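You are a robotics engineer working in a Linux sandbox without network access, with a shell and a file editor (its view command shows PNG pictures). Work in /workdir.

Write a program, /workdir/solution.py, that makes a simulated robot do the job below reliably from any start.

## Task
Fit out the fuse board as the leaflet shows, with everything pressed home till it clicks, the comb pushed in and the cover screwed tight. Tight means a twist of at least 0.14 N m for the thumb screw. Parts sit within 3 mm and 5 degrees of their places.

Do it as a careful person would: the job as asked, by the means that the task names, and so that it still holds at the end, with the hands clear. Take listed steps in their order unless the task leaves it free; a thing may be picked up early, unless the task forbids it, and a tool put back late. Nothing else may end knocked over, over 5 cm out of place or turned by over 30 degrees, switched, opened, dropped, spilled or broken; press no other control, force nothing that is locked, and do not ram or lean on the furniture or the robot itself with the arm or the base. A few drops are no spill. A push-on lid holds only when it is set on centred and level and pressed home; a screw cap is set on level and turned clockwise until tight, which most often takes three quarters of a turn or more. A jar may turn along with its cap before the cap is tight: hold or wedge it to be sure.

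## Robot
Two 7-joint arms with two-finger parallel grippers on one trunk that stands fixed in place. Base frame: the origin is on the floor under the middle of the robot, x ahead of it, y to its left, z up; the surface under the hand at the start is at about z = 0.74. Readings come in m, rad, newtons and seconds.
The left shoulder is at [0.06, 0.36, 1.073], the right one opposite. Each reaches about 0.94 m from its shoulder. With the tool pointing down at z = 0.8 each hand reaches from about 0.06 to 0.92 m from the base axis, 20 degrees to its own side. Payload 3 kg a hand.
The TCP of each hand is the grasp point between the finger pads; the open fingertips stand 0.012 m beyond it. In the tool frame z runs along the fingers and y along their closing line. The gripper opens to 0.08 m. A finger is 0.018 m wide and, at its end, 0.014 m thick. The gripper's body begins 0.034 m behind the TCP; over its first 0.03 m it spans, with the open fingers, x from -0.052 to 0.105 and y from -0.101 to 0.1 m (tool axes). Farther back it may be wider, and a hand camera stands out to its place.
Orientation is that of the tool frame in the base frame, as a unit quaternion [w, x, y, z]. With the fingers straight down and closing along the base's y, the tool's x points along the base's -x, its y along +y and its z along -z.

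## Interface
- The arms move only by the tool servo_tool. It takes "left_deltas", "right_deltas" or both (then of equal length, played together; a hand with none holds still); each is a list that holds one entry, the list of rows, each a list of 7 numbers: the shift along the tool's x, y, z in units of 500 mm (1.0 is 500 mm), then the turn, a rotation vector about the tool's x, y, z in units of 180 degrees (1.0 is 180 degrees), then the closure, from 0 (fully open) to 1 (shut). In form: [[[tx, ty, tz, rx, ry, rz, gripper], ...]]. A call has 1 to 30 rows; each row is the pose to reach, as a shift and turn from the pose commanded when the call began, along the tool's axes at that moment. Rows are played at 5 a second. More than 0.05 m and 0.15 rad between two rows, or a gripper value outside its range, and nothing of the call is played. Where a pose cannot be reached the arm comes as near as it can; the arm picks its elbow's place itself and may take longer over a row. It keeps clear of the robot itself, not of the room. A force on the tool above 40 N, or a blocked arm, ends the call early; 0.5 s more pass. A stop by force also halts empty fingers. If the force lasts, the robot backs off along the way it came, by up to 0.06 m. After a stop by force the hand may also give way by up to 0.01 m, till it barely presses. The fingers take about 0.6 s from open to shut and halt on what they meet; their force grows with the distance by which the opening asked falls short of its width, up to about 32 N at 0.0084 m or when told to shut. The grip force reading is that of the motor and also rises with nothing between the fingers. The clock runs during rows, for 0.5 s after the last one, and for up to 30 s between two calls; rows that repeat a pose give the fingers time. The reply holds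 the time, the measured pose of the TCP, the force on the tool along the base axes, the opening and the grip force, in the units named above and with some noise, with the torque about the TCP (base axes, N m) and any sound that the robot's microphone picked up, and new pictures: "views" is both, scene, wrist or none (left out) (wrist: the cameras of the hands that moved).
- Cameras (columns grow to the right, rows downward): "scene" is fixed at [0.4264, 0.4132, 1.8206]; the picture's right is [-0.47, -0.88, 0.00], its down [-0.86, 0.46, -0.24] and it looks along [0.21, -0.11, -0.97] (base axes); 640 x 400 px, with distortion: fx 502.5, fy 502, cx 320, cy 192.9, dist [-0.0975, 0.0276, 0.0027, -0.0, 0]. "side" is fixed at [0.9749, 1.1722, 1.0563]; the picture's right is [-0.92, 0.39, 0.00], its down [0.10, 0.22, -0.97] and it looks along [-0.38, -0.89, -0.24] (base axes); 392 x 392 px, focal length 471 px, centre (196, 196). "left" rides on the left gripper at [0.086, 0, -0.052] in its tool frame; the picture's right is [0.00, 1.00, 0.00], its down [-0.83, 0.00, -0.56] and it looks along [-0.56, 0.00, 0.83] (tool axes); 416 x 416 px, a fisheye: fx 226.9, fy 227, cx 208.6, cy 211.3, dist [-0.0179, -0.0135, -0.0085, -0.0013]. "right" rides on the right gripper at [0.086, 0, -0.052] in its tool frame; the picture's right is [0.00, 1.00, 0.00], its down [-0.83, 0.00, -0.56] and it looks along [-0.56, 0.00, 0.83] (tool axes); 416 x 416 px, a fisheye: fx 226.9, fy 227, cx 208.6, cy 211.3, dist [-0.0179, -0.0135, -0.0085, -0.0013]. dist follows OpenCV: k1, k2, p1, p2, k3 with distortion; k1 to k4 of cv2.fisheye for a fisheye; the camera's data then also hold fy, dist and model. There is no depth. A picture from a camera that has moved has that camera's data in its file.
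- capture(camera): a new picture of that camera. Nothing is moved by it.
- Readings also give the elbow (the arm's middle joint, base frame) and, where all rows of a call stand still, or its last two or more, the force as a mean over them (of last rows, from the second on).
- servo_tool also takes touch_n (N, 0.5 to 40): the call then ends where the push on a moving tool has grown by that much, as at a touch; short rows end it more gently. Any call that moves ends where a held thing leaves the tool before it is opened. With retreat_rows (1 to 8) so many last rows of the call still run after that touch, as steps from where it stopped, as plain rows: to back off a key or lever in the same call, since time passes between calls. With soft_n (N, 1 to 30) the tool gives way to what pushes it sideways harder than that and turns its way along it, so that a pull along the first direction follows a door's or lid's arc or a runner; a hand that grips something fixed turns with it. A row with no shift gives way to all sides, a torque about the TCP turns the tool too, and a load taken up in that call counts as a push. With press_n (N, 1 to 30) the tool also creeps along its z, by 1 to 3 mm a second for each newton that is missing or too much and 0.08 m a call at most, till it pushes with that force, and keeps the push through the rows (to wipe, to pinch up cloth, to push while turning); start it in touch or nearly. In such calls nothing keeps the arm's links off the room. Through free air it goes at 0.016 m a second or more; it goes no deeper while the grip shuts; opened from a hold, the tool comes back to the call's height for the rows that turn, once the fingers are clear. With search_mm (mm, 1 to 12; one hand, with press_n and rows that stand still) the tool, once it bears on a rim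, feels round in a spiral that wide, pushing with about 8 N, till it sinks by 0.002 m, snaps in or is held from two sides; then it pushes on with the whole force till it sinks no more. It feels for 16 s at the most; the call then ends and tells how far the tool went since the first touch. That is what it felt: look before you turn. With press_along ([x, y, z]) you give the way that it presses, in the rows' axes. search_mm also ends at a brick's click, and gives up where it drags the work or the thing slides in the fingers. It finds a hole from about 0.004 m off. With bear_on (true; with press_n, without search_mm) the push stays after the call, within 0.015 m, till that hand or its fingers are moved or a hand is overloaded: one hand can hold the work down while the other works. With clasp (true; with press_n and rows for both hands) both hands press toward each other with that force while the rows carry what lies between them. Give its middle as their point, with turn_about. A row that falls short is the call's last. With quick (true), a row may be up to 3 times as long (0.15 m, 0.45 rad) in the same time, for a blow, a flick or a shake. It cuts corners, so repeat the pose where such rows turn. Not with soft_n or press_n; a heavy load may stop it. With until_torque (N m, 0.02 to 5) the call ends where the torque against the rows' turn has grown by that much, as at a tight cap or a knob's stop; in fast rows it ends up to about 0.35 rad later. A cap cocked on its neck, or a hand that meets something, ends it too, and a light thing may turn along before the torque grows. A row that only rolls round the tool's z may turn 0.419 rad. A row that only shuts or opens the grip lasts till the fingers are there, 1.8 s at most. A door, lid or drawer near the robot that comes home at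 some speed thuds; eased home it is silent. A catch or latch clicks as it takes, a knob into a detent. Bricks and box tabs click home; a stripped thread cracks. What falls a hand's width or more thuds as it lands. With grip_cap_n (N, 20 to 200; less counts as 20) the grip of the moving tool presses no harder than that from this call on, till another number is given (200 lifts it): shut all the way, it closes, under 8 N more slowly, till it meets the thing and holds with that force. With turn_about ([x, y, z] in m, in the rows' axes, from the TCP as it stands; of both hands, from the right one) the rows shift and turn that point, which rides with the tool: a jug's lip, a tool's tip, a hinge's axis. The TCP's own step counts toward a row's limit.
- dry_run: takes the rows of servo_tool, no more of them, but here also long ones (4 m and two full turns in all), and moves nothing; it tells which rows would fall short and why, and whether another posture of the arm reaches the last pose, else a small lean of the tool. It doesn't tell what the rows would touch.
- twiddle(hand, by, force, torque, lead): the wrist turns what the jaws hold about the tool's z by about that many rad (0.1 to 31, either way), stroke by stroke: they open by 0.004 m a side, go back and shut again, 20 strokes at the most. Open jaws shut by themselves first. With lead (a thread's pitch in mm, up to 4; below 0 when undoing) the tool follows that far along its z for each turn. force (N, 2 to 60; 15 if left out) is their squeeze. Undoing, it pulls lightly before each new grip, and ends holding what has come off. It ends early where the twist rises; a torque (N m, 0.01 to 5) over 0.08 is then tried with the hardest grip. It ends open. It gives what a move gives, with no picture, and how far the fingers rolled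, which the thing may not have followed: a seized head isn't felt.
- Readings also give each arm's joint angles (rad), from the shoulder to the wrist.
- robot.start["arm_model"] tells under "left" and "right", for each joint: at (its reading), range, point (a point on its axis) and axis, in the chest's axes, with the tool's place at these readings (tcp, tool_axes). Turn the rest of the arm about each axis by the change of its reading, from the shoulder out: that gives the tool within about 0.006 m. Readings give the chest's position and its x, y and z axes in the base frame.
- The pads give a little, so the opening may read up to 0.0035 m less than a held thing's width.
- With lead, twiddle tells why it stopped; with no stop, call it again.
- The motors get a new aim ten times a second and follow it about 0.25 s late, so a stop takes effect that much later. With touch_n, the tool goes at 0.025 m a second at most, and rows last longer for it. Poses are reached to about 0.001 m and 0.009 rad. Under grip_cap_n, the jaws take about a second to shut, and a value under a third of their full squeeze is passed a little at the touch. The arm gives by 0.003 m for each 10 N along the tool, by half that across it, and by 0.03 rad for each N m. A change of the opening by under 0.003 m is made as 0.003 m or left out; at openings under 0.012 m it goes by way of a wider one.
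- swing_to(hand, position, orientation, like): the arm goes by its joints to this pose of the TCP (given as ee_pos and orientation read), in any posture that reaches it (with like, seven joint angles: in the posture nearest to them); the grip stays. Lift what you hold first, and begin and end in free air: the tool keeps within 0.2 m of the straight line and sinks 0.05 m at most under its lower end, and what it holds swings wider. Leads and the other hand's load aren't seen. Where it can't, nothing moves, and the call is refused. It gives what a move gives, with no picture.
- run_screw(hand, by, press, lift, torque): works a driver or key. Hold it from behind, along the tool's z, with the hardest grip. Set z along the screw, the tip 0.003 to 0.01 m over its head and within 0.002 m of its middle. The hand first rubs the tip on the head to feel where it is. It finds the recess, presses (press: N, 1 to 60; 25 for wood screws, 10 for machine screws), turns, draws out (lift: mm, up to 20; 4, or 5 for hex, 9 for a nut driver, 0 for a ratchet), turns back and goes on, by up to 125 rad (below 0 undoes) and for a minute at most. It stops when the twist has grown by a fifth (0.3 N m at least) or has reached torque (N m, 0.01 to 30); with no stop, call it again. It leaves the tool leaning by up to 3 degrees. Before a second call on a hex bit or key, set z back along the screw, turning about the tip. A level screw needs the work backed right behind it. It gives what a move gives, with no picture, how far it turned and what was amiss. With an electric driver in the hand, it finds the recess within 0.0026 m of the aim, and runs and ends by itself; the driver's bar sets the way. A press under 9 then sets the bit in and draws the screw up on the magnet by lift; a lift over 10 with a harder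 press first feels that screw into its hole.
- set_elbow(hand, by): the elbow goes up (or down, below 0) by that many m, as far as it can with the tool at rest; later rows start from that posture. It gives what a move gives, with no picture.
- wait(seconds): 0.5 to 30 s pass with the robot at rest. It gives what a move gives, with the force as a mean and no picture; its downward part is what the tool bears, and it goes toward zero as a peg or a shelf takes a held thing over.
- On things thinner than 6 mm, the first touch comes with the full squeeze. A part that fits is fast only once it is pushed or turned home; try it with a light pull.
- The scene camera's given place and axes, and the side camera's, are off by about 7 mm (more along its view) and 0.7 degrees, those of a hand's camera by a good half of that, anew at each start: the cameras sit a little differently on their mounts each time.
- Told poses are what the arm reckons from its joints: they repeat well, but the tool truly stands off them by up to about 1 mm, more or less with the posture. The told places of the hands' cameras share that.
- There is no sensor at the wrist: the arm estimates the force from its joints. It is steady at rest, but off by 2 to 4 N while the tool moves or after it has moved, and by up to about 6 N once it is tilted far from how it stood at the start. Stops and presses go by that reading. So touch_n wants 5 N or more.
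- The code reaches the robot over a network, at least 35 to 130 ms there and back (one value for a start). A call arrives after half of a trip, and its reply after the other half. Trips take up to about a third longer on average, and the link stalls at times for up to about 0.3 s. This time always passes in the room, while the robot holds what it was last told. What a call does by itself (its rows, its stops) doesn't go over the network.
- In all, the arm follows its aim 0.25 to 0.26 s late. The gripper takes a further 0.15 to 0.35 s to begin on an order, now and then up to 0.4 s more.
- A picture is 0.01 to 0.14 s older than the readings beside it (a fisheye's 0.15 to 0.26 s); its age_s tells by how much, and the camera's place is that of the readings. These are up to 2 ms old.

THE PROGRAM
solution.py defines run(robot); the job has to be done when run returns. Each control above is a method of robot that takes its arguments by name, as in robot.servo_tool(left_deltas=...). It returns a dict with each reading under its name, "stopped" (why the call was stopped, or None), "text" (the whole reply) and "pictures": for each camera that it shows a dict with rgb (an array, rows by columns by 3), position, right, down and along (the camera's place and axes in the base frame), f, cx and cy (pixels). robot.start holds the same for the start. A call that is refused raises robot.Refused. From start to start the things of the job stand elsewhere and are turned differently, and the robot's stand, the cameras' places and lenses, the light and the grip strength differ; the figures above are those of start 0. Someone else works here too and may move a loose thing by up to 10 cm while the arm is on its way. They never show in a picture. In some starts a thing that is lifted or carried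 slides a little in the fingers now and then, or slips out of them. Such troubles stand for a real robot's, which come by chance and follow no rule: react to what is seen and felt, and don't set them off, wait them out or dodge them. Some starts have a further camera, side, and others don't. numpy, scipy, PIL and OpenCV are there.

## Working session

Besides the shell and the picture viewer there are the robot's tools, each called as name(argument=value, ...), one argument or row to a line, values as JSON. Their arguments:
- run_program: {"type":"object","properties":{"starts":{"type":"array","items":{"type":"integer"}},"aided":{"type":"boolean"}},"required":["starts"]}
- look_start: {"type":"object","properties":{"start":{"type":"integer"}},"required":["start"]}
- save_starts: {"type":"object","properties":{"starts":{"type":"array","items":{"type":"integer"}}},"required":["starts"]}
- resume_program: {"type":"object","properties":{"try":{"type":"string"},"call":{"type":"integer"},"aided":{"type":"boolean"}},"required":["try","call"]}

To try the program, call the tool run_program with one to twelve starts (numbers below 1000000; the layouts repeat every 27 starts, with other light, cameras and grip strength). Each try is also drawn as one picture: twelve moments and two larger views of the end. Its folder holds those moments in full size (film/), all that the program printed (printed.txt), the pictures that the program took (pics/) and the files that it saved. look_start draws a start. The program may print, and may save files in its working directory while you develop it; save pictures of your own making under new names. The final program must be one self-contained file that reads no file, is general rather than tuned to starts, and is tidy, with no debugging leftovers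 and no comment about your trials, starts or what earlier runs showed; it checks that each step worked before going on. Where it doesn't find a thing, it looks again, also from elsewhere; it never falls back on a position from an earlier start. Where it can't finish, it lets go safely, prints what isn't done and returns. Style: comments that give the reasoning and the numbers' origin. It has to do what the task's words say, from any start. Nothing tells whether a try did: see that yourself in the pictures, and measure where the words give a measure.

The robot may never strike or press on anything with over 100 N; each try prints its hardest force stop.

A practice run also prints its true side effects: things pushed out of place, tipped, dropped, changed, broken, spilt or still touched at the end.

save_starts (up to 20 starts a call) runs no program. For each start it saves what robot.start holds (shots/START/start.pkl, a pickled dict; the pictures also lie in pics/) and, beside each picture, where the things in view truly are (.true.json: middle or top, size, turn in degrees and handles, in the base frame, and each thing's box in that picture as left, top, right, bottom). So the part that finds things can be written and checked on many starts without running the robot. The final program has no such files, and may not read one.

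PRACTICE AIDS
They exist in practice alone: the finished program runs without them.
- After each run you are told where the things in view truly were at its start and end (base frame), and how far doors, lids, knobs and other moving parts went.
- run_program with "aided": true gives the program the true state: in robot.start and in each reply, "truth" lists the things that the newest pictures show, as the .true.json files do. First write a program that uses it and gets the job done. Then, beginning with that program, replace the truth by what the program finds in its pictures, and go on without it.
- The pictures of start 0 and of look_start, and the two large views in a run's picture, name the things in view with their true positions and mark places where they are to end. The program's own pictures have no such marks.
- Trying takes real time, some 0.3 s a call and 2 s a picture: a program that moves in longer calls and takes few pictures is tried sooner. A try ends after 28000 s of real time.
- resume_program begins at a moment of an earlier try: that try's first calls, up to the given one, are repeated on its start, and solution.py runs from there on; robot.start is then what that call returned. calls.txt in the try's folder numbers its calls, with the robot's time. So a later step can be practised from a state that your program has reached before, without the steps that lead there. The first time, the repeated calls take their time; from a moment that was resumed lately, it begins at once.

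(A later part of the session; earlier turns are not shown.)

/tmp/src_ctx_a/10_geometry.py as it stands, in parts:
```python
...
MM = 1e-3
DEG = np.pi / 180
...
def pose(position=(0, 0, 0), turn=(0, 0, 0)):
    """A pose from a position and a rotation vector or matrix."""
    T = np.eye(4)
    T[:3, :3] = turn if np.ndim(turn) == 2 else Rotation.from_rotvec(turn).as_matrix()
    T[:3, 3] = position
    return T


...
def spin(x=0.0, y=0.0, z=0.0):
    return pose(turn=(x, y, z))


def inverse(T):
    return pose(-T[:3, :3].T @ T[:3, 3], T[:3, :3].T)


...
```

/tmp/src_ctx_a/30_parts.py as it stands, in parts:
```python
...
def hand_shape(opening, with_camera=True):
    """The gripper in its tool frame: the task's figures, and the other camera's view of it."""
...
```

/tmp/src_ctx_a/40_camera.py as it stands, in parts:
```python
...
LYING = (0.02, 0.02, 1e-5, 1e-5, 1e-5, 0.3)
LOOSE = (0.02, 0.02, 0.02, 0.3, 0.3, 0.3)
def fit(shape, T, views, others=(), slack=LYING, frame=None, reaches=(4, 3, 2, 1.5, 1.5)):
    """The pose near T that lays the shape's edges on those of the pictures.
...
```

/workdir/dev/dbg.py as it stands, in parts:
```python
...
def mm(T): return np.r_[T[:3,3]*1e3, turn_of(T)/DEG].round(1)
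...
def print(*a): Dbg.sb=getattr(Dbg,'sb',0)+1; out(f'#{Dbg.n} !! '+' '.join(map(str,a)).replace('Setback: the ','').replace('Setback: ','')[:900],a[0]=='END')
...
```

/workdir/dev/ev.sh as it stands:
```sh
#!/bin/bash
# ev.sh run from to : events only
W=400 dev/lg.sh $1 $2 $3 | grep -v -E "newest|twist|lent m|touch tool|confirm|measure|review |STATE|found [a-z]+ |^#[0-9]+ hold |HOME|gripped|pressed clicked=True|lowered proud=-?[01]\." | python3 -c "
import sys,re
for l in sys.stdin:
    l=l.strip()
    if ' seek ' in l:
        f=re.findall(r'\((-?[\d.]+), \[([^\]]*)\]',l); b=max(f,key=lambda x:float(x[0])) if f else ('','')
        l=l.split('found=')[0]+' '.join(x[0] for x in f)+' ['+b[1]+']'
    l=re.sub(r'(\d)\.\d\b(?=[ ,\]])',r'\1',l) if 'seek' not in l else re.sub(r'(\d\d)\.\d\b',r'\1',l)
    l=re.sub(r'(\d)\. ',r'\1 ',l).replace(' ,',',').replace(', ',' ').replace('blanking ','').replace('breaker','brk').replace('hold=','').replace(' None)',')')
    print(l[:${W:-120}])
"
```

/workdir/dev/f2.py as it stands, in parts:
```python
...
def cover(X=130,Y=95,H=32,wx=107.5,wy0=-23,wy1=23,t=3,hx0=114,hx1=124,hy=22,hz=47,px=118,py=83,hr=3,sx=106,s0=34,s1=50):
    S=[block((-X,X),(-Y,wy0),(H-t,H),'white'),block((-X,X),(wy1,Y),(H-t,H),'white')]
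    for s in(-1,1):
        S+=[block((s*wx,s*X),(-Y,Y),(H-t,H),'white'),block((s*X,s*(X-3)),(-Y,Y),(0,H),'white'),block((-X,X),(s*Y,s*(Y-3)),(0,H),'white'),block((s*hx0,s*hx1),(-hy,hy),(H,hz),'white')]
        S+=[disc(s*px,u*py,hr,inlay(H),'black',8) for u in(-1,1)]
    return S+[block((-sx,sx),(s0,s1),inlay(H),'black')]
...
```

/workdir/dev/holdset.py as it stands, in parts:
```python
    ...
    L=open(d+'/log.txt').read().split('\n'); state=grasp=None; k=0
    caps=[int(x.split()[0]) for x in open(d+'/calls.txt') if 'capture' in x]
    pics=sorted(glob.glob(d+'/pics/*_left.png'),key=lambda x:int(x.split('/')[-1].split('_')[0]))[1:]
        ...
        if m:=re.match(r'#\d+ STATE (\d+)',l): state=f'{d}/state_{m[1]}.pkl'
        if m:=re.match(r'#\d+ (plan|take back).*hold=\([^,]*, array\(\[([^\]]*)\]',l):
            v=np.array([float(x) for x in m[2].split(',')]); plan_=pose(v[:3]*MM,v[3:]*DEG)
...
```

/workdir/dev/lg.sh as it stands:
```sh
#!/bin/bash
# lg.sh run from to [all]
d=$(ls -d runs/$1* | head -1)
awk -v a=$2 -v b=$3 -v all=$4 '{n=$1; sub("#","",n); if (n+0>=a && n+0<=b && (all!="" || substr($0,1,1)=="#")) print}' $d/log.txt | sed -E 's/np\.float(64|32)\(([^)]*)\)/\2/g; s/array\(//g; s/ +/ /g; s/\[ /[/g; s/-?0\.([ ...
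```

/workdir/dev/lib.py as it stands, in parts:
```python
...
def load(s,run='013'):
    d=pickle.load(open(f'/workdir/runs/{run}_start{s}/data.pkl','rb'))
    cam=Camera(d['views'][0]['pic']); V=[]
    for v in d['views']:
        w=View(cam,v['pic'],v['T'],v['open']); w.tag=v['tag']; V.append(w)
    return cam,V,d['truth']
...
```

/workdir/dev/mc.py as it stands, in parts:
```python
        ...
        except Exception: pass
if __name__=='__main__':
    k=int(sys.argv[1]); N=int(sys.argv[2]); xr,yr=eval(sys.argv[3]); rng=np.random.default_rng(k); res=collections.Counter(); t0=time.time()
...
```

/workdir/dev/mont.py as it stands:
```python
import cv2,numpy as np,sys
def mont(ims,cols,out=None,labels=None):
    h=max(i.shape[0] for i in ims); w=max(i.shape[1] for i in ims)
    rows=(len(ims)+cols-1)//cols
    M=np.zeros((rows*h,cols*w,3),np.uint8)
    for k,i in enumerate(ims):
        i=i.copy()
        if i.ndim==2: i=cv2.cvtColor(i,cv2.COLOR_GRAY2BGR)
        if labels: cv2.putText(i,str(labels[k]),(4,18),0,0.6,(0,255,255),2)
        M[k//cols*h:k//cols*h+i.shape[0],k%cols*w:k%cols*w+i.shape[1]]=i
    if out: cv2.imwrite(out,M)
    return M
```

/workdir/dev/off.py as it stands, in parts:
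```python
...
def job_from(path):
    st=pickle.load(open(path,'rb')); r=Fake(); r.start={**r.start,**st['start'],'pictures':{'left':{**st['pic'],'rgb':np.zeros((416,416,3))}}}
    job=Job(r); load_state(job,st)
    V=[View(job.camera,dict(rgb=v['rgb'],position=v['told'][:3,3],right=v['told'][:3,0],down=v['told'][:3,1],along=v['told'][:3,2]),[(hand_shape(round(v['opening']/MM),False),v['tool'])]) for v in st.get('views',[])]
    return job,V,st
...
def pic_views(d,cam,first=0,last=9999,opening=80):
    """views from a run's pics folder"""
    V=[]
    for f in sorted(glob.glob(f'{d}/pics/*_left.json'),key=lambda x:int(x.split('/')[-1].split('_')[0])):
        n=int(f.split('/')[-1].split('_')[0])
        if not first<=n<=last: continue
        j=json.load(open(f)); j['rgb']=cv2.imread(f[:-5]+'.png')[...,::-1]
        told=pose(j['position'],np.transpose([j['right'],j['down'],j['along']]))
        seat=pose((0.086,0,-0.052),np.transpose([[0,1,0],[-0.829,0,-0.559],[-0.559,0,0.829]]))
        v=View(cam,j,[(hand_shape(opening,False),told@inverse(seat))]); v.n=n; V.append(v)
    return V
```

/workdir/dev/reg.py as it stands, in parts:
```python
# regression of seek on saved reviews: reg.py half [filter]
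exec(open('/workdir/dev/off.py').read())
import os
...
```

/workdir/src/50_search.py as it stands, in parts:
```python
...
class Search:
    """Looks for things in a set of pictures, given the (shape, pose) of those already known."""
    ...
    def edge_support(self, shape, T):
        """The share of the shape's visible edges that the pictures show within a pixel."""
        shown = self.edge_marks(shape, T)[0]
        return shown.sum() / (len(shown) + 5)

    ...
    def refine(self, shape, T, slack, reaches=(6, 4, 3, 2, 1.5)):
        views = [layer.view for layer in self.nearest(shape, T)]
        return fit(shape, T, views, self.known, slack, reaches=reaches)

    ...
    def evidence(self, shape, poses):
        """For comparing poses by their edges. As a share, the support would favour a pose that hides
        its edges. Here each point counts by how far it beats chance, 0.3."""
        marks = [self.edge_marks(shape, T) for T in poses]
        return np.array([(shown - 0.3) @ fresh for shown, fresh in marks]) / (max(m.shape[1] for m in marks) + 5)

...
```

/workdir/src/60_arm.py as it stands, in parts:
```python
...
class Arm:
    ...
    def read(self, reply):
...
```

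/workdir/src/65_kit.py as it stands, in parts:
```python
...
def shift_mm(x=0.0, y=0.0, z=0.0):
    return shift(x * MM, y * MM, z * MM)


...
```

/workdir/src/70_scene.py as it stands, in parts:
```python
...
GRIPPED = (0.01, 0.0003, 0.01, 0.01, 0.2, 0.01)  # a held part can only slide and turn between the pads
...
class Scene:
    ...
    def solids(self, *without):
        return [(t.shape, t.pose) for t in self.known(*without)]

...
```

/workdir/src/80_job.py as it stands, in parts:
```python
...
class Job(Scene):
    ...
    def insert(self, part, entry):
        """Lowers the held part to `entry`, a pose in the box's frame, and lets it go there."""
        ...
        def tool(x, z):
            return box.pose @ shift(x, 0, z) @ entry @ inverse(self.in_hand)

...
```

```bash
cd /workdir; python - <<'EOF'
import sys,cv2,glob; sys.path.insert(0,'dev'); from mont import mont
d='runs/030_start33/'
fs=[glob.glob(d+f'fit_{n:04d}_*')[0] for n in (310,322,324,327)]+[sorted(glob.glob('runs/030_start34/fit_030[0-9]_*'))[-1],sorted(glob.glob('runs/030_start28/fit_029[0-9]_*'))[-1]]
print(fs)
mont([cv2.resize(cv2.imread(f),(560,560),interpolation=cv2.INTER_AREA) for f in fs],3,'/tmp/v.png')
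import pickle,numpy as np
m=pickle.load(open('shots/0/start.pkl','rb'))['arm_model']['left']; print(np.round(m['range'],2).tolist())
EOF
for s in 27 28 29 30 31 32 33 34; do echo == $s; awk '/plan cover/{p=1} /HOME cover/{exit} p' runs/030_start$s/log.txt | grep -E "measure box|lowered|felt|hold cover" | head -7 | sed -E 's/ +/ /g; s/entry=\[[^]]*\]//; s/gain=[0-9.]*//' | cut -c1-110; done
```

```text
['runs/030_start33/fit_0310_095.jpg', 'runs/030_start33/fit_0322_099.jpg', 'runs/030_start33/fit_0324_100.jpg', 'runs/030_start33/fit_0327_101.jpg', 'runs/030_start34/fit_0309_095.jpg', 'runs/030_start28/fit_0299_094.jpg']
[[-2.86, 2.86], [-1.73, 1.73], [-2.86, 2.86], [0.1, 3.04], [-2.86, 2.86], [-0.58, 3.12], [-3.65, 2.08]]
== 27
#297 measure box merit=1.36 edges=0.62 moved=[-0.5 -0.4 0. -0. 0. 0. ]
#306 hold cover  edges=0.66 moved=[ 0. 0.5 1.2 2.1 -0.6 0.1]
#309 hold cover  edges=0.66 moved=[0.1 0.1 0.2 0.2 0.2 0. ]
#311 hold cover  edges=0.65 moved=[-0. -0.4 -0.3 0.1 0.2 0.1]
#313 lowered proud=-0.02  at=[-0.2 0.1 0.7 0.1 0.3 -0.1]
#319 measure box merit=1.28 edges=0.57 moved=[-0.6 -0.3 0. 0. 0. 0. ]
== 28
#297 measure box merit=1.2 edges=0.5 moved=[-0.3 -0.2 0. -0. 0. 0.1]
#306 hold cover  edges=0.61 moved=[-0. 1. 0.6 1.1 -0.7 0.3]
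#308 hold cover  edges=0.61 moved=[ 0.1 -0.3 -0.1 0.2 -0.3 -0. ]
#310 lowered proud=-0.47  at=[0.4 0.4 0. 0.2 0.1 0.1]
#316 measure box merit=1.2 edges=0.52 moved=[-0.4 -0.6 0. 0. 0. 0.1]
== 29
#293 measure box merit=1.31 edges=0.57 moved=[-0. -0.7 0. -0. -0. -0.1]
#302 hold cover  edges=0.62 moved=[ 0.5 0.2 1.5 1.9 -1. -0.2]
#305 hold cover  edges=0.66 moved=[-0.2 0.2 -0.7 0.5 0.5 0. ]
#307 hold cover  edges=0.66 moved=[ 0.3 -0.1 0.1 -0.1 0.1 0.1]
#309 lowered proud=0.04  at=[-0.1 0.2 0.4 0.2 0. 0. ]
#315 measure box merit=1.24 edges=0.54 moved=[-0.1 -0.5 0. 0. 0. 0. ]
== 30
#359 measure box merit=1.16 edges=0.53 moved=[ 0.1 -0.3 0. -0. 0. -0. ]
#368 hold cover  edges=0.4 moved=[-0.8 -0.4 -1.2 1.5 0.3 0.2]
#370 hold cover  edges=0.68 moved=[ 0.3 0.8 4. 1.9 -0.6 -0.2]
#373 hold cover  edges=0.71 moved=[ 0.4 0.2 -0.4 0.2 0.1 0. ]
#375 hold cover  edges=0.71 moved=[-0. -0.1 0.3 0.1 0. 0.1]
#377 lowered proud=-0.2  at=[ 0.2 1. 0.1 -0. 0.1 0. ]
#383 measure box merit=1.27 edges=0.61 moved=[-0.1 -0.2 0. 0. 0. 0.1]
== 31
#337 measure box merit=1.06 edges=0.41 moved=[-0.2 -0.6 0. -0. 0. 0. ]
#346 hold cover  edges=0.6 moved=[-0.8 -0.7 0.5 0.4 -0.1 -0. ]
#348 hold cover  edges=0.6 moved=[ 0. 0.3 -0. -0.1 -0.1 0.1]
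#350 lowered proud=0.0  at=[-0.1 0.8 1. 0.2 0.3 0.1]
#356 measure box merit=1.18 edges=0.51 moved=[ 0.1 -0.4 0. 0. 0. -0.1]
== 32
#293 measure box merit=1.26 edges=0.56 moved=[ 0.3 -0.4 -0. 0. 0. 0.1]
#302 hold cover  edges=0.64 moved=[ 0.2 0.4 0.3 0.4 0. -0.2]
#304 hold cover  edges=0.63 moved=[-0. -0.3 -0.3 0.1 -0.1 0. ]
#306 lowered proud=-0.32  at=[-0.7 0.4 0.5 0.4 0.1 -0.1]
#312 measure box merit=1.34 edges=0.64 moved=[-0. -0.5 0. 0. 0. 0.1]
== 33
#310 measure box merit=0.99 edges=0.37 moved=[-2.3 -2.8 0. -0. 0. 0.4]
#319 hold cover  edges=0.7 moved=[-1.1 0.9 -0.5 1.8 -0. 1.1]
#322 hold cover  edges=0.7 moved=[-0. -0.2 -0.2 0. -0. 0.1]
#324 hold cover  edges=0.69 moved=[-0. 0. 0. 0. 0.3 -0.1]
#326 lowered proud=8.75  at=[ 0.3 0. 9.6 0.1 0.3 -0.2]
#327 hold cover  edges=0.67 moved=[ 0.4 0.1 -0.4 -0.4 -5.4 -0.2]
#330 hold cover  edges=0.68 moved=[-0.1 0.1 0.5 0.4 -0.2 0.1]
== 34
#293 measure box merit=1.14 edges=0.41 moved=[-1.1 -0.2 -0. 0. -0. 0.1]
#302 hold cover  edges=0.42 moved=[-1.7 -1.6 -2.2 0.6 1.2 0.6]
#304 hold cover  edges=0.45 moved=[0. 0.2 0.7 0.3 0.1 0.2]
#306 hold cover  edges=0.45 moved=[-0.3 1.2 -0.1 0.9 2.7 0.3]
#308 lowered proud=31.53  at=[-0.1 1.5 33.2 0.7 0.2 -0.4]
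#309 hold cover  edges=0.37 moved=[ 0.8 -0.1 -1.5 -0.1 0.7 -0.1]
#311 felt proud=25.43 at=[-0.7 1.1 27.7 0.9 0.4 0.7]
```

View /tmp/v.png

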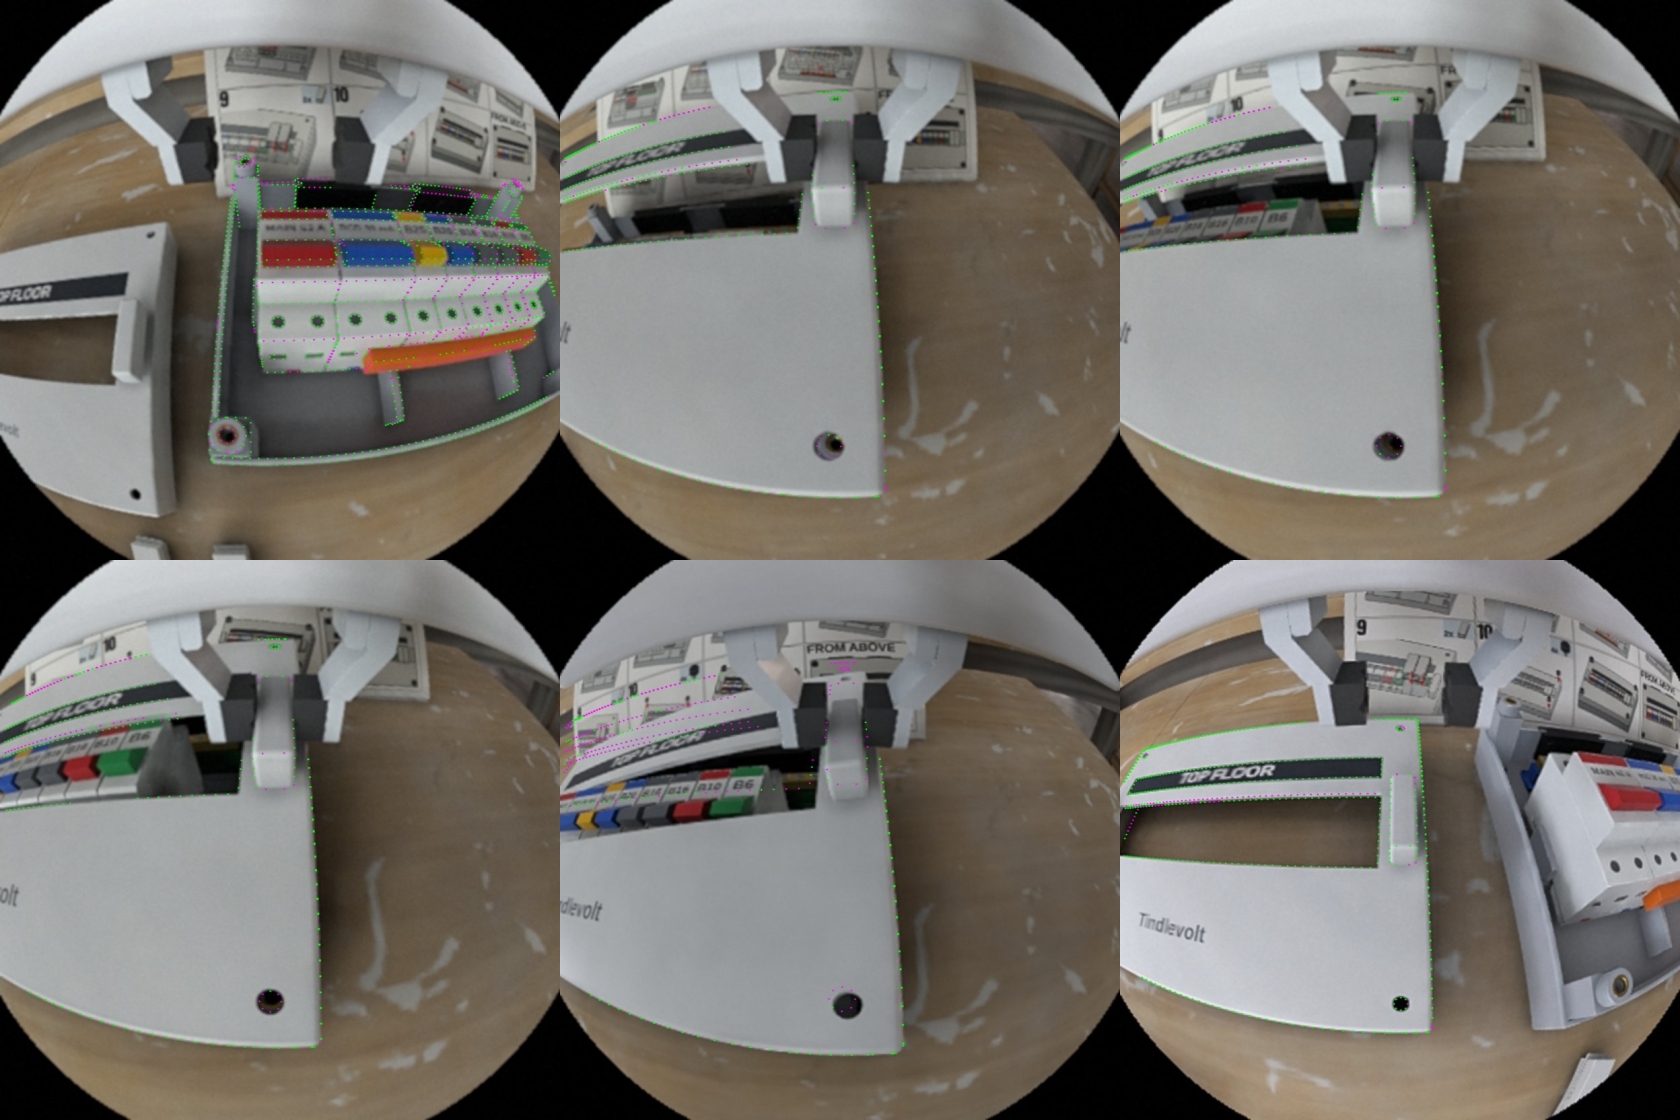

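```bash
cd /workdir; cat > /tmp/b1.py <<'EOF'
exec(open('/workdir/dev/off.py').read())
def views_at(d,calls,job):
    caps=[int(l.split()[0]) for l in open(d+'/calls.txt') if 'capture' in l]
    fs=sorted(glob.glob(f'{d}/pics/*_left.json'),key=lambda x:int(x.split('/')[-1].split('_')[0]))
    ns=[int(fs[caps.index(c)+1].split('/')[-1].split('_')[0]) for c in calls]
    return [pic_views(d,job.camera,n,n,40)[0] for n in ns]
if __name__=='__main__':
  for s in (27,28,29,30,31,32,33,34):
    d=f'runs/030_start{s}'; job=job_from(d+'/state_13.pkl')[0]; n=pickle.load(open(d+'/state_13.pkl','rb'))['n']
    caps=[int(l.split()[0]) for l in open(d+'/calls.txt') if 'capture' in l]; c=[x for x in caps if x>n][:2]
    V=views_at(d,c,job); box=job.box; print(s,'err',mm(job.camera.error))
    for name,vs in (('a',V[:1]),('b',V[1:]),('both',V)):
        S=Search(vs,job.solids(box)); T=S.refine(box.shape,box.pose,LYING,(12,9,6,4,3,2,1.5,1.5,1.5)); T2=S.refine(box.shape,T,LOOSE,(4,3,2,1.5,1.5,1.5))
        print('   ',name,mm(inverse(box.pose)@T)[[0,1,5]],round(S.edge_support(box.shape,T),2),'loose',mm(inverse(box.pose)@T2),round(S.edge_support(box.shape,T2),2))
EOF
python /tmp/b1.py; grep -E "measure box" runs/030_start33/log.txt | sed -n 1,42p | sed -E 's/ +/ /g; s/measure box merit=/m/; s/edges=/e/; s/moved=//; s/ -?0\. -?0\. -?0\. / /' | paste - - - 
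```

```text
27 err [-0.5 -0.  -4.2  0.  -0.1  0.4]
    a [-0.6 -0.3 -0. ] 0.62 loose [-0.5 -0.5  0.6  0.   0.1  0. ] 0.64
    b [-0.5 -0.5  0. ] 0.63 loose [-0.6 -0.6  0.3  0.   0.4  0.1] 0.64
    both [-0.5 -0.4  0. ] 0.63 loose [-0.6 -0.5  0.4  0.   0.3  0.1] 0.64
28 err [ 2.5 -5.6  3.7 -0.2 -0.  -0.2]
    a [-0.7  0.5 -0. ] 0.6 loose [-0.7  0.3  0.5  0.   0.1  0. ] 0.62
    b [-0.1 -0.9  0. ] 0.57 loose [-0.3 -0.8 -0.1  0.   0.3  0.1] 0.58
    both [-0.4 -0.2  0.1] 0.5 loose [-0.4 -0.5  0.5 -0.1  0.1  0.1] 0.51
29 err [ 1.2 -2.1 -5.2 -0.4  0.1  0.5]
    a [-0.2 -1.1 -0. ] 0.62 loose [-0.1 -1.3  0.3 -0.2 -0.1 -0. ] 0.62
    b [ 0.2 -0.3  0. ] 0.58 loose [ 0.2 -0.4  0.2 -0.1 -0.   0. ] 0.59
    both [-0.  -0.7 -0.1] 0.57 loose [ 0.  -1.1  0.4 -0.2 -0.  -0. ] 0.58
30 err [-0.7  0.8  5.1 -0.3 -0.1  0.3]
    a [-0.6 -0.3 -0. ] 0.56 loose [-0.7 -0.7  0.1 -0.3  0.2  0. ] 0.58
    b [ 0.7 -0.2  0. ] 0.6 loose [ 0.7 -0.5  0.1 -0.3  0.1  0. ] 0.61
    both [ 0.1 -0.3 -0. ] 0.53 loose [ 0.2 -0.8  0.3 -0.4  0.   0. ] 0.55
31 err [-0.6 -3.7 -7.4 -0.2  0.5  0. ]
    a [-0.3  0.3 -0. ] 0.56 loose [-0.4  0.1  0.2 -0.   0.2  0. ] 0.56
    b [-0.2 -2.   0.1] 0.51 loose [-0.2 -1.6 -1.  -0.1  0.1  0.1] 0.55
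    both [-0.2 -1.1  0.1] 0.41 loose [-0.3 -1.  -0.1  0.1  0.1  0. ] 0.42
32 err [ 0.4 -2.9  3.5 -0.1  0.   0.2]
    a [ 0.2 -0.3  0. ] 0.58 loose [ 0.2 -0.3  0.2  0.   0.1  0. ] 0.59
    b [ 0.3 -0.7  0. ] 0.55 loose [ 0.2 -0.4 -0.7  0.1  0.3  0.1] 0.57
    both [ 0.3 -0.4  0.1] 0.56 loose [ 0.2 -0.3 -0.2  0.1  0.1  0.1] 0.56
33 err [ 0.8 -0.5  3.4 -0.5 -0.6  0.9]
    a [-2.5  1.2  0.1] 0.53 loose [-2.5  0.7  0.6 -0.3  0.2  0.2] 0.56
    b [-2.2 -3.2  0.2] 0.53 loose [-2.3 -3.5 -0.2 -0.4  0.2  0.2] 0.55
    both [-2.3 -2.8  0.4] 0.37 loose [-2.4 -3.   0.2  0.2  0.2  0.3] 0.38
34 err [ 2.2  0.5 -1.4 -0.1  0.1  0.2]
    a [-0.8  0.3  0. ] 0.58 loose [-0.9  0.2  0.2  0.   0.1  0.1] 0.58
    b [-2.1 -1.7 -0.4] 0.57 loose [-2.3 -1.7  0.1  0.1  0.3 -0.3] 0.58
    both [-1.3 -0.3  0.1] 0.41 loose [-1.2 -0.1  0.1  0.1 -0.2  0.1] 0.41
#36 m1.29 e0.49 [ -0. 0. -0.]	#45 m1.27 e0.53 [-1.7 -0.8 0.2]	#47 m1.17 e0.48 [ 0.1 0.1 0. ]
#57 m1.29 e0.53 [-1.3 0.9 -0.3]	#72 m1.3 e0.58 [ 0.4 1.7 0. ]	#74 m1.21 e0.51 [ 0.4 0. -0.2]
#81 m1.26 e0.51 [-1.2 0.2 0.1]	#95 m1.34 e0.55 [-0.4 -2.7 -0.1]	#97 m1.23 e0.44 [ 0.3 0.1 -0.1]
#106 m1.36 e0.56 [-0.4 0.4 -0.1]	#120 m1.36 e0.56 [-0.6 0.9 0.1]	#122 m1.28 e0.49 [ 0.2 0.4 -0. ]
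#131 m1.35 e0.55 [-0.1 -0.2 -0.1]	#146 m1.44 e0.62 [ 2.9 -4.8 -0.4]	#148 m1.33 e0.56 [ 0.2 0. -0.1]
#164 m1.39 e0.64 [-1.3 1. -0. ]	#166 m1.26 e0.58 [ 0.2 0. -0. ]	#182 m1.37 e0.62 [-0.3 -0.4 0.1]
#184 m1.18 e0.5 [ 0.2 0.4 -0.1]	#200 m1.4 e0.62 [-0.4 -1.4 0.1]	#202 m1.21 e0.53 [ 0. 0.5 -0.1]
#218 m1.37 e0.62 [-0.9 -1. -0. ]	#220 m1.12 e0.48 [ 0.4 0.5 -0.1]	#237 m1.39 e0.66 [ 0.6 -0. -0.1]
#239 m1.28 e0.56 [ 0.2 0.2 0.1]	#256 m1.24 e0.55 [-1.6 0.3 -0. ]	#258 m0.98 e0.41 [ 0.6 0.4 -0.1]
#274 m1.1 e0.52 [-1. -0.7 -0. ]	#276 m0.86 e0.36 [ 0.6 0.5 -0.1]	#292 m1.24 e0.54 [ 1.1 -1. -0.2]
#294 m1.17 e0.51 [ 0.4 0. 0.1]	#301 m1.07 e0.46 [ 1.5 0.6 -0. ]	#306 m1.12 e0.48 [-0.4 1. -0.1]
#310 m0.99 e0.37 [-2.3 -2.8 0.4]	#365 m0.96 e0.34 [-1.7 -1.1 -0.4]	#412 m0.82 e0.27 [-0.4 -2.3 1.6]
#423 m0.59 e0.38 [ 0.9 1.3 0.4]	#433 m0.57 e0.38 [-0.6 -1. 0.5]	#443 m0.55 e0.36 [-1.4 -1. 0.6]
#453 m0.57 e0.39 [ 0. -1.2 0.3]	#463 m0.53 e0.35 [-0.4 -1. 0.8]	#473 m0.55 e0.36 [-1.8 -1.1 0.6]
```

```bash
cd /workdir; cat > /tmp/b2.py <<'EOF'
__name__='x'; exec(open('/tmp/b1.py').read())
seat=pose((0.086,0,-0.052),np.transpose([[0,1,0],[-0.829,0,-0.559],[-0.559,0,0.829]]))
cases=[]
for s in (27,28,29,30,31,32,33,34):
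    d=f'runs/030_start{s}'; job=job_from(d+'/state_13.pkl')[0]; cover=job.parts[13]; g=None; k=0
    for l in open(d+'/log.txt'):
        if 'plan cover' in l: v=np.array([float(x) for x in re.search(r'array\(\[([^\]]*)\]',l)[1].split(',')]); g=pose(v[:3]*MM,v[3:]*DEG); k=0
        if 'hold cover' in l and (k:=k+1)<(2 if s<33 else 5):
            n=int(l.split()[0][1:]); V=views_at(d,[n],job)[0]; tool=V.told@inverse(seat); V.body=[(hand_shape(12,False),tool)]
            job.held=cover; S=Search([V],job.solids()); E=tool@inverse(g); out_=[]
            for name,slack,starts,reaches in (('now',GRIPPED,[(0,ry,x,z) for ry in range(-30,31,10) for x in (-5,0,5) for z in (0,6)],(12,9,6,4,3,2,1.5)),
                ('one',(0.01,0.001,0.01,0.04,0.2,0.02),[(0,0,0,0)],(16,12,9,6,4,3,2,1.5,1.5)),
                ('wide',(0.01,0.001,0.01,0.04,0.2,0.02),[(0,ry,x,z) for ry in range(-30,31,10) for x in (-5,0,5) for z in (0,6)],(12,9,6,4,3,2,1.5))):
                F=[fit(cover.shape,tool@shift_mm(x,0,z)@spin(x=rx*DEG,y=ry*DEG)@inverse(tool)@E,[V],S.known,slack,tool,reaches) for rx,ry,x,z in starts]
                ev=S.evidence(cover.shape,F); T=F[ev.argmax()]
                out_.append(f'{name} {S.edge_support(cover.shape,T):.2f} hits{(ev>ev.max()-0.03).sum()} {mm(inverse(tool)@T@g)}')
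            print(s,n,' | '.join(out_).replace('  ',' '),flush=True)
EOF
OMP_NUM_THREADS=1 python /tmp/b2.py
```

```text
27 306 now 0.65 hits3 [ 0.  0.5 2.4 2.2 -0.5 0.1] | one 0.47 hits1 [ 0.1 -0.4 2.6 -0. -0.7 0.2] | wide 0.66 hits3 [-0.  0.5 2.3 2.3 -0.5 0.1]
28 306 now 0.61 hits3 [-0.5 0.6 1.1 1.2 -0.6 0.2] | one 0.62 hits1 [-0.5 0.7 1.  1.2 -0.6 0.2] | wide 0.62 hits3 [-0.5 0.7 1.  1.2 -0.6 0.2]
29 302 now 0.65 hits4 [ 0.7 0.3 1.9 1.9 -0.6 -0. ] | one 0.50 hits1 [ 1.2 0.2 1.6 1.7 -2. -0.2] | wide 0.65 hits4 [ 0.7 0.4 1.7 2.1 -0.5 -0. ]
30 368 now 0.43 hits5 [-3.5 -0.2 0.6 2.1 5.4 0.8] | one 0.40 hits1 [ 0.1 -1.  1.4 1.4 -1.  0.3] | wide 0.38 hits5 [-4.6 -0.1 3.  3.1 9.2 1.2]
31 346 now 0.64 hits5 [ 1.8 0.7 -0.8 0.4 0.7 0. ] | one 0.65 hits1 [ 1.8 0.8 -0.9 0.4 0.7 -0. ] | wide 0.65 hits5 [ 1.8 0.8 -0.9 0.4 0.7 -0. ]
32 302 now 0.64 hits3 [-0.2 0.2 1.  0.4 0.2 -0.1] | one 0.63 hits1 [-0.2 0.3 1.  0.4 0.2 -0.2] | wide 0.64 hits3 [-0.2 0.3 1.  0.4 0.2 -0.2]
33 319 now 0.71 hits5 [-1.1 0.8 0.2 1.9 0.2 1.3] | one 0.70 hits1 [-1.2 0.9 0.1 1.9 0.2 1.2] | wide 0.71 hits5 [-1.2 0.9 0.1 1.9 0.2 1.2]
33 322 now 0.70 hits4 [-1.1 0.8 0.3 1.9 0.2 1.3] | one 0.70 hits1 [-1.1 0.9 0.2 1.9 0.2 1.2] | wide 0.71 hits4 [-1.1 0.9 0.2 1.9 0.2 1.3]
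33 324 now 0.69 hits4 [-1.3 0.8 0.4 1.8 0.5 1.2] | one 0.69 hits1 [-1.3 0.9 0.3 1.9 0.5 1.2] | wide 0.69 hits4 [-1.3 0.8 0.3 1.9 0.4 1.2]
33 327 now 0.67 hits7 [-0.5 0.7 0.3 1.4 -5.1 1.1] | one 0.67 hits1 [-0.4 0.8 0.2 1.4 -5.1 1.1] | wide 0.67 hits7 [-0.4 0.8 0.2 1.4 -5.1 1.1]
33 374 now 0.67 hits6 [0.3 0.8 0.6 1.1 0.2 1.3] | one 0.67 hits1 [0.3 0.9 0.4 1.2 0.1 1.3] | wide 0.67 hits5 [0.3 0.8 0.5 1.2 0.2 1.3]
33 376 now 0.69 hits4 [0.3 0.7 0.7 1. 0.2 1.3] | one 0.68 hits1 [0.3 0.8 0.7 1.1 0.2 1.2] | wide 0.68 hits4 [0.3 0.8 0.7 1.1 0.2 1.3]
33 379 now 0.70 hits10 [ 0.9 0.7 1.  0.6 -5.  1.1] | one 0.70 hits1 [ 0.9 0.7 0.9 0.6 -5.  1.1] | wide 0.70 hits11 [ 0.9 0.7 0.9 0.6 -5.  1.1]
33 382 now 0.68 hits7 [ 0.9 0.7 0.9 1. -5.  1.1] | one 0.68 hits1 [ 0.9 0.8 0.7 1.1 -5.1 1.1] | wide 0.68 hits7 [ 0.9 0.8 0.8 1. -5.1 1.1]
34 302 now 0.38 hits5 [-3.5 -0.5 -0.3 2.2 6.  1.1] | one 0.41 hits1 [ 0.5 -2.3 4.1 0.7 -2.4 -0.2] | wide 0.38 hits6 [-3.4 -0.5 -0.6 2.5 5.7 1.1]
34 304 now 0.37 hits5 [-3.3 -0.5 0.3 2.2 5.7 0.9] | one 0.36 hits1 [ 0.9 -1.9 2.  2.2 -3.1 0.2] | wide 0.38 hits5 [-3.2 -0.5 0.1 2.5 5.6 1. ]
34 306 now 0.44 hits3 [-0.6 -0.2 6.8 4.5 2.6 0.6] | one 0.35 hits1 [ 1.7 0. -0.9 2.2 -4. -0.2] | wide 0.45 hits2 [-0.6 -0.  6.4 4.9 2.3 0.6]
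34 309 now 0.39 hits5 [-1.8 -0.2 1.  2.5 7.6 1.2] | one 0.40 hits1 [ 1.1 -0.2 -2.6 1.1 -0.5 -0. ] | wide 0.38 hits4 [-0.7 -1.9 8.4 1.7 7.6 1.3]
34 346 now 0.66 hits6 [-0.3 0.4 1.4 0.9 0.5 0.2] | one 0.64 hits1 [-0.2 0.6 0.9 1.2 -0.  0.2] | wide 0.66 hits7 [-0.3 0.5 1.3 1.  0.5 0.2]
34 348 now 0.61 hits6 [-0.3 0.4 1.5 1.  0.4 0.2] | one 0.62 hits1 [-0.3 0.4 1.4 1.  0.4 0.2] | wide 0.62 hits6 [-0.3 0.4 1.5 1.  0.4 0.2]
```

```bash
cd /workdir; cat > /tmp/b3.py <<'EOF'
__name__='x'; exec(open('/tmp/b1.py').read())
seat=pose((0.086,0,-0.052),np.transpose([[0,1,0],[-0.829,0,-0.559],[-0.559,0,0.829]]))
for s,ns in ((30,(368,370)),(34,(302,304,306,309,314,317))):
    d=f'runs/030_start{s}'; job=job_from(d+'/state_13.pkl')[0]; cover=job.parts[13]; g=None; k=0
    for l in open(d+'/log.txt'):
        if 'plan cover' in l: v=np.array([float(x) for x in re.search(r'array\(\[([^\]]*)\]',l)[1].split(',')]); g=pose(v[:3]*MM,v[3:]*DEG); k=0
        if 'hold cover' in l and (n:=int(l.split()[0][1:])) in ns:
            V=views_at(d,[n],job)[0]; tool=V.told@inverse(seat); V.body=[(hand_shape(12,False),tool)]
            job.held=cover; S=Search([V],job.solids()); E=tool@inverse(g); t0=time.time()
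            starts=list(itertools.product((0,3,6,9),range(-15,16,5),(0,),(0,4,8)))
            F=[fit(cover.shape,tool@shift_mm(x,0,z)@spin(x=rx*DEG,y=ry*DEG)@inverse(tool)@E,[V],S.known,(0.01,0.001,0.01,0.04,0.2,0.02),tool,(12,9,6,4,3,2,1.5)) for rx,ry,x,z in starts]
            ev=S.evidence(cover.shape,F); T=F[ev.argmax()]
            print(s,n,f'{S.edge_support(cover.shape,T):.2f} {mm(inverse(tool)@T@g)} t{time.time()-t0:.0f}',[(a,b,d) for (a,b,c,d),e in zip(starts,ev) if e>ev.max()-0.03],flush=True)
EOF
OMP_NUM_THREADS=1 python /tmp/b3.py; W=200 dev/lg.sh 030_start34 297 328 all | grep -v -E "STATE|twist|newest" | cut -c1-150
```

```text
30 368 0.67 [-0.1  0.9  2.9  6.5 -0.   0. ] t3 [(0, 5, 8), (3, 0, 4), (3, 0, 8), (3, 5, 0), (3, 5, 4), (3, 5, 8), (6, -5, 4), (6, -5, 8), (6, 0, 0), (6, 0, 4), (6, 0, 8), (6, 5, 0), (6, 5, 4), (9, -5, 4), (9, -5, 8), (9, 0, 0), (9, 0, 4)]
30 370 0.69 [-0.1  0.6  3.3  3.4  0.1  0.1] t3 [(0, 0, 4), (0, 0, 8), (0, 5, 0), (0, 5, 4), (0, 5, 8), (3, -5, 4), (3, -5, 8), (3, 0, 0), (3, 0, 4), (3, 0, 8), (3, 5, 0), (3, 5, 4), (6, -5, 0), (6, -5, 4), (6, -5, 8), (6, 0, 0), (6, 0, 4), (9, -5, 0), (9, -5, 4)]
34 302 0.72 [ 0.4  1.4  4.1 10.4 -1.5 -0. ] t3 [(6, 0, 8), (6, 5, 4), (6, 5, 8), (9, -5, 8), (9, 0, 0), (9, 0, 4), (9, 0, 8), (9, 5, 0), (9, 5, 4)]
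34 304 0.71 [ 0.5  1.4  4.2 10.3 -1.5 -0.1] t3 [(6, 5, 4), (6, 5, 8), (9, -5, 8), (9, 0, 0), (9, 0, 4), (9, 0, 8), (9, 5, 0), (9, 5, 4)]
34 306 0.78 [0.2 1.  4.4 6.9 0.4 0.3] t4 [(3, 0, 8), (3, 5, 4), (3, 5, 8), (3, 10, 0), (3, 10, 4), (6, -5, 8), (6, 0, 0), (6, 0, 4), (6, 0, 8), (6, 5, 0), (6, 5, 4), (6, 5, 8), (9, -10, 8), (9, -5, 0), (9, -5, 4), (9, -5, 8), (9, 0, 0), (9, 0, 4), (9, 0, 8), (9, 5, 0)]
34 309 0.78 [-0.2  1.2  4.5  8.5  4.8  0.6] t4 [(3, 10, 8), (6, 5, 4), (6, 5, 8), (6, 10, 0), (6, 10, 4), (6, 10, 8), (9, 0, 4), (9, 0, 8), (9, 5, 0), (9, 5, 4), (9, 5, 8), (9, 10, 0)]
34 314 0.74 [-0.5  1.5  5.2 11.   6.   0. ] t4 [(6, 10, 8), (9, 5, 8), (9, 10, 0), (9, 10, 4), (9, 10, 8)]
#297 measure cover m1.57 e0.74 [-0.1 -0.3 0 0 0 0 ]
 298 servo l t525 touch_n=8 p[848.9 402.8 790.6] f[1.8 1.9 -1.8] o26.0 j[0 0 -0.8] 
 299 servo l t526 p[848.9 402.6 790.8] f[1.7 1.5 -2.1] o11.7 j[0 0 -0.8] 
#299 gripped left opening=11.7 width=11.7 force=[1.7 1.3 -2.1]
 300 servo l t528 p[848. 402.8 885.4] f[1. -0.7 -3.7] o11.9 j[0 0 -0.8] 
 301 servo l t531 p[608.6 184.3 885.8] f[3.7 1.5 -4.6] o12.6 j[0.1 -0.1 -0.5] 
#302 hold cover gain=0.26 e0.42 [-1.7 -1.6 -2.2 0.6 1.2 0.6]
#302 !! cover has slid in the fingers
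 303 servo l t534 p[608.3 184.1 884.1] f[2.4 1.3 -2.9] o12.6 j[0.1 -0.1 -0.5] 
#304 hold cover gain=0.27 e0.45 [0 0.2 0.7 0.3 0.1 0.2]
 305 servo l t538 touch_n=8 p[609. 184.4 856.1] f[2.4 0.4 0.6] o12.1 j[0.1 -0.1 -0.5] 
#306 hold cover gain=0.27 e0.45 [-0.3 1.2 -0.1 0.9 2.7 0.3]
 307 servo l t541 touch_n=8 p[607.5 184. 855.5] f[4. -0.6 -0.8] o12.2 j[0.1 -0.1 -0.5] 
 308 servo l t542 touch_n=6 p[607.3 183.9 855.1] f[3.7 -1.3 -2.7] o12.2 j[0.1 -0.1 -0.5] ['row 1 : TOUCH;']
#308 lowered proud=31.53 entry=[0 0 0 0 0 0] at=[-0.1 1.5 33.2 0.7 0.2 -0.4]
#309 hold cover gain=0.29 e0.37 [0.8 -0.1 -1.5 -0.1 0.7 -0.1]
 310 servo l t552 press_n=8 search_mm=2.5 p[609.5 182.3 847.9] f[0.5 -0.6 3.1] o12.1 j[0.1 -0.1 -0.5] ['the left tool went since the first touch: [0.0
 311 servo l t552 p[609.6 182.2 847.9] f[2.1 0.5 -3.7] o12.1 j[0.1 -0.1 -0.5] 
#311 felt proud=25.43 at=[-0.7 1.1 27.7 0.9 0.4 0.7]
#311 !! cover did not go in
 312 servo l t554 p[610.1 182.4 883.7] f[2.5 1.1 -5.2] o12.4 j[0.1 0 -0.5] 
 313 servo l t555 p[608.4 183.6 882.4] f[5.9 0.4 -4.7] o12.2 j[0.1 -0.1 -0.5] 
#314 hold cover gain=0.28 e0.41 [0.4 -0.8 2.1 0.6 0.5 -0.4]
#314 !! cover has slid in the fingers
 315 servo l t558 p[608.8 183.8 884. ] f[6.2 1.3 -5.3] o12.2 j[0.1 0 -0.5] 
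#316 hold cover gain=0.27 e0.43 [0 0.1 -0.3 0 0.6 0 ]
 317 servo l t562 touch_n=8 p[607.6 182.8 856.7] f[0.3 0.3 -1. ] o12.1 j[0.1 -0.1 -0.5] 
#318 hold cover gain=0.3 e0.37 [-0.4 0.8 -0.3 -0.3 0.6 -0.6]
 319 servo l t565 touch_n=8 p[607.9 183.7 855.8] f[1.5 0.9 0.5] o12.1 j[0.1 0 -0.5] 
 320 servo l t566 touch_n=6 p[607.4 183.9 855.9] f[-0.4 0 -1.8] o12.1 j[0.1 0 -0.5] ['row 1 : TOUCH;']
#320 lowered proud=33.29 entry=[0 0 0 0 0 0] at=[0 -0.8 33.4 0.1 0 0.1]
#321 hold cover gain=0.31 e0.39 [0.1 0.1 -0.8 0 -0.5 -0.3]
 322 servo l t573 press_n=8 search_mm=2.5 p[604. 179.2 848. ] f[-0.2 0.8 3.5] o12.1 j[0.1 -0.1 -0.5] ['the left tool went since the first touch: [-0.0
 323 servo l t574 p[604.1 179.3 848.1] f[0.8 0.5 -1.3] o11.9 j[0.1 -0.1 -0.5] 
#323 felt proud=24.45 at=[4.8 0.1 27.9 1.1 0.7 0.6]
#323 !! cover did not go in
 324 servo l t576 p[605.6 180.2 883.5] f[4.8 1.8 -5.6] o12.2 j[0.1 0 -0.5] 
 325 servo l t578 p[622.1 231. 959.4] f[1.4 0.2 -0.9] o0.0 j[0.2 -0.1 -1.2] ['row 7 : the held thing left the tool; the commanded pose is now the meas
 326 servo l t578 p[622. 230.9 959.4] f[1.2 0.5 -1.4] o0.0 j[0.2 -0.1 -1.2] 
#326 !! part has slipped out of the fingers
 327 servo l t580 p[621.9 230.7 1011.5] f[1.6 0.5 -1.3] o0.0 j[0.2 0 -1.2] 
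 328 servo l t583 p[729.1 286.3 1009. ] f[0.1 0.3 -1.2] o0.0 j[0.2 -0.1 -2.2] 
```

```bash
cd /workdir; echo == 30; W=125 dev/ev.sh 030_start30 385 999 | awk 'NR<=46'; echo == 32; W=125 dev/ev.sh 030_start32 385 999 | awk 'NR<=40'
```

```text
== 30
#404 plan plug 12 (1 [-3 0 23 180 0 0 ]) 58 0)
#426 slide step=[-40 15 0 0 0 0] room=-19.2
#437 plan thumb screw 1 (1 [-1 1 32 155 -90 0 ]) 34 0)
#452 lowered proud=9.89 entry=[0 0 4 0 0 120 ] at=[0 0 9 -0 -0 120 ]
#455 felt proud=0.49 at=[0 0 0 -0 0 120 ]
#466 plan thumb screw 2 (1 [-1 1 32 155 -90 0 ]) 34 0)
#480 lowered proud=10.41 entry=[0 0 4 0 0 60 ] at=[0 0 10 0 0 59]
#483 felt proud=0 at=[1 -0 0 -0 -0 59]
#498 !! thumb screw 2 turns without getting tight
#505 seek thumb screw 2 1.08 [546 244 788 -1.4 -0.5 163]
#518 !! thumb screw 2 turns without getting tight
#525 seek thumb screw 2 1.01 [545 247 788 8.1 1.5 -91]
#525 plan thumb screw 2 (1 [1 -1 32 -171 46 10]) 34 0)
#536 !! part has slipped out of the fingers
#542 seek thumb screw 2 1.04 [547 246 788 -1.0 -1.3 -167]
#555 !! thumb screw 2 turns without getting tight
#562 seek thumb screw 2 1.17 [546 245 788 -0.5 -0.2 135]
#574 plan thumb screw 3 (1 [0 0 29 122 122 -10]) 34 0)
#589 lowered proud=5.28 entry=[0 0 4 0 0 180 ] at=[0 -0 5 0 -0 -179]
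#592 felt proud=0.58 at=[0 -1 0 0 0 -179]
#603 plan thumb screw 4 (3 [0 0 32 138 79 -39]) 34 0)
#613 !! thumb screw 4 does not lie in the fingers as it should
#617 set down thumb screw 4 at=[462 143 740 28 36 159]
#627 seek thumb screw 4 1.24 [495 174 771 -89 -156 -0.0]
#627 plan thumb screw 4 (16 [0 0 13 58 15 -140 ]) 34 0)
#632 !! thumb screw 4 is not where it was
#639 seek thumb screw 4 1.16 [548 179 771 169 -60 0.0]
#639 plan thumb screw 4 (16 [0 0 13 58 15 -140 ]) 34 0)
#650 set down thumb screw 4 at=[477 118 771 68 -166 0]
#652 plan thumb screw 4 (17 [0 0 13 -58 15 140 ]) 34 0)
#662 set down thumb screw 4 at=[478 119 771 -69 166 0]
#664 plan thumb screw 4 (18 [0 0 13 -58 15 140 ]) 34 0)
#674 set down thumb screw 4 at=[478 119 770 -68 166 0]
#676 plan thumb screw 4 (19 [0 0 13 58 15 -140 ]) 34 0)
#686 set down thumb screw 4 at=[478 119 770 68 -166 -0]
#688 plan thumb screw 4 (20 [0 0 13 58 15 -140 ]) 34 0)
#698 set down thumb screw 4 at=[477 118 771 -68 166 0 ]
#700 plan thumb screw 4 (21 [0 0 13 -58 15 140 ]) 34 0)
#710 set down thumb screw 4 at=[478 118 771 -68 166 -0]
#712 plan thumb screw 4 (22 [0 0 13 58 15 -140 ]) 34 0)
#722 set down thumb screw 4 at=[477 117 771 -68 166 -0]
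#724 plan thumb screw 4 (23 [0 0 13 -58 15 140 ]) 34 0)
#734 set down thumb screw 4 at=[478 119 771 -68 166 0]
#736 plan thumb screw 4 (24 [0 0 13 58 15 -140 ]) 34 0)
#746 set down thumb screw 4 at=[477 118 770 -68 166 -0]
#748 plan thumb screw 4 (25 [0 0 13 58 15 -140 ]) 34 0)
== 32
#385 felt proud=-0.39 at=[-3 2 -0 0 -0 120]
#396 plan thumb screw 2 (1 [-1 -1 32 -155 -90 0 ]) 34 0)
#420 plan thumb screw 3 (1 [0 0 29 151 87 -13]) 34 0)
#432 !! thumb screw 3 has slid in the fingers
#436 !! something is in the way of the thumb screw 3
#440 !! something is in the way of the thumb screw 3
#444 !! something is in the way of the thumb screw 3
#448 !! something is in the way of the thumb screw 3
#452 !! something is in the way of the thumb screw 3
#457 !! something is in the way of the thumb screw 3
#461 !! thumb screw 3 has slid in the fingers
#468 lowered proud=12.68 entry=[0 0 4 0 0 -60 ] at=[0 0 12 0 -0 -59]
#471 felt proud=12.76 at=[-1 0 12 0 0 -60]
#471 !! thumb screw 3 did not go in
#478 lowered proud=12.38 entry=[0 0 4 0 0 -60 ] at=[0 0 12 0 0 -60 ]
#481 felt proud=12.48 at=[1 1 12 0 0 -60]
#481 !! thumb screw 3 did not go in
#493 set down thumb screw 3 at=[806 452 744 12 -9 -13]
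#502 seek thumb screw 3 1.3 [762 402 771 -67 166 0.0]
#502 plan thumb screw 3 (3 [0 0 32 138 79 -39]) 34 0)
#512 !! thumb screw 3 has slid in the fingers
#518 lowered proud=11.63 entry=[0 0 4 0 0 120 ] at=[-0 -0 11 0 -0 120]
#521 felt proud=11.54 at=[1 1 11 0 -0 119]
#521 !! thumb screw 3 did not go in
#528 lowered proud=11.35 entry=[0 0 4 0 0 120 ] at=[-0 -0 11 0 0 120 ]
#531 felt proud=11.57 at=[-2 1 11 -0 -0 119]
#531 !! thumb screw 3 did not go in
#541 set down thumb screw 3 at=[518 64 745 25 33 161]
#551 seek thumb screw 3 1.15 [543 112 772 138 110 -3.2]
#551 plan thumb screw 3 (15 [-1 -1 13 -26 -7 -148 ]) 34 0)
#561 !! thumb screw 3 has slid in the fingers
#564 set down thumb screw 3 at=[759 475 777 -99 127 3]
#573 seek thumb screw 3 1.07 [764 483 772 70 -165 5.4]
#573 plan thumb screw 3 (14 [0 0 13 60 16 -139]) 34 0)
#584 set down thumb screw 3 at=[494 68 772 70 -165 -0]
#586 plan thumb screw 3 (15 [0 -2 13 -16 -16 -88]) 34 0)
#597 set down thumb screw 3 at=[763 479 772 166 -67 0]
#599 plan thumb screw 3 (15 [0 0 13 -58 15 140 ]) 34 0)
#609 set down thumb screw 3 at=[493 69 770 -70 165 0]
#611 plan thumb screw 3 (15 [0 -2 13 -15 -15 -89 ]) 34 0)
```

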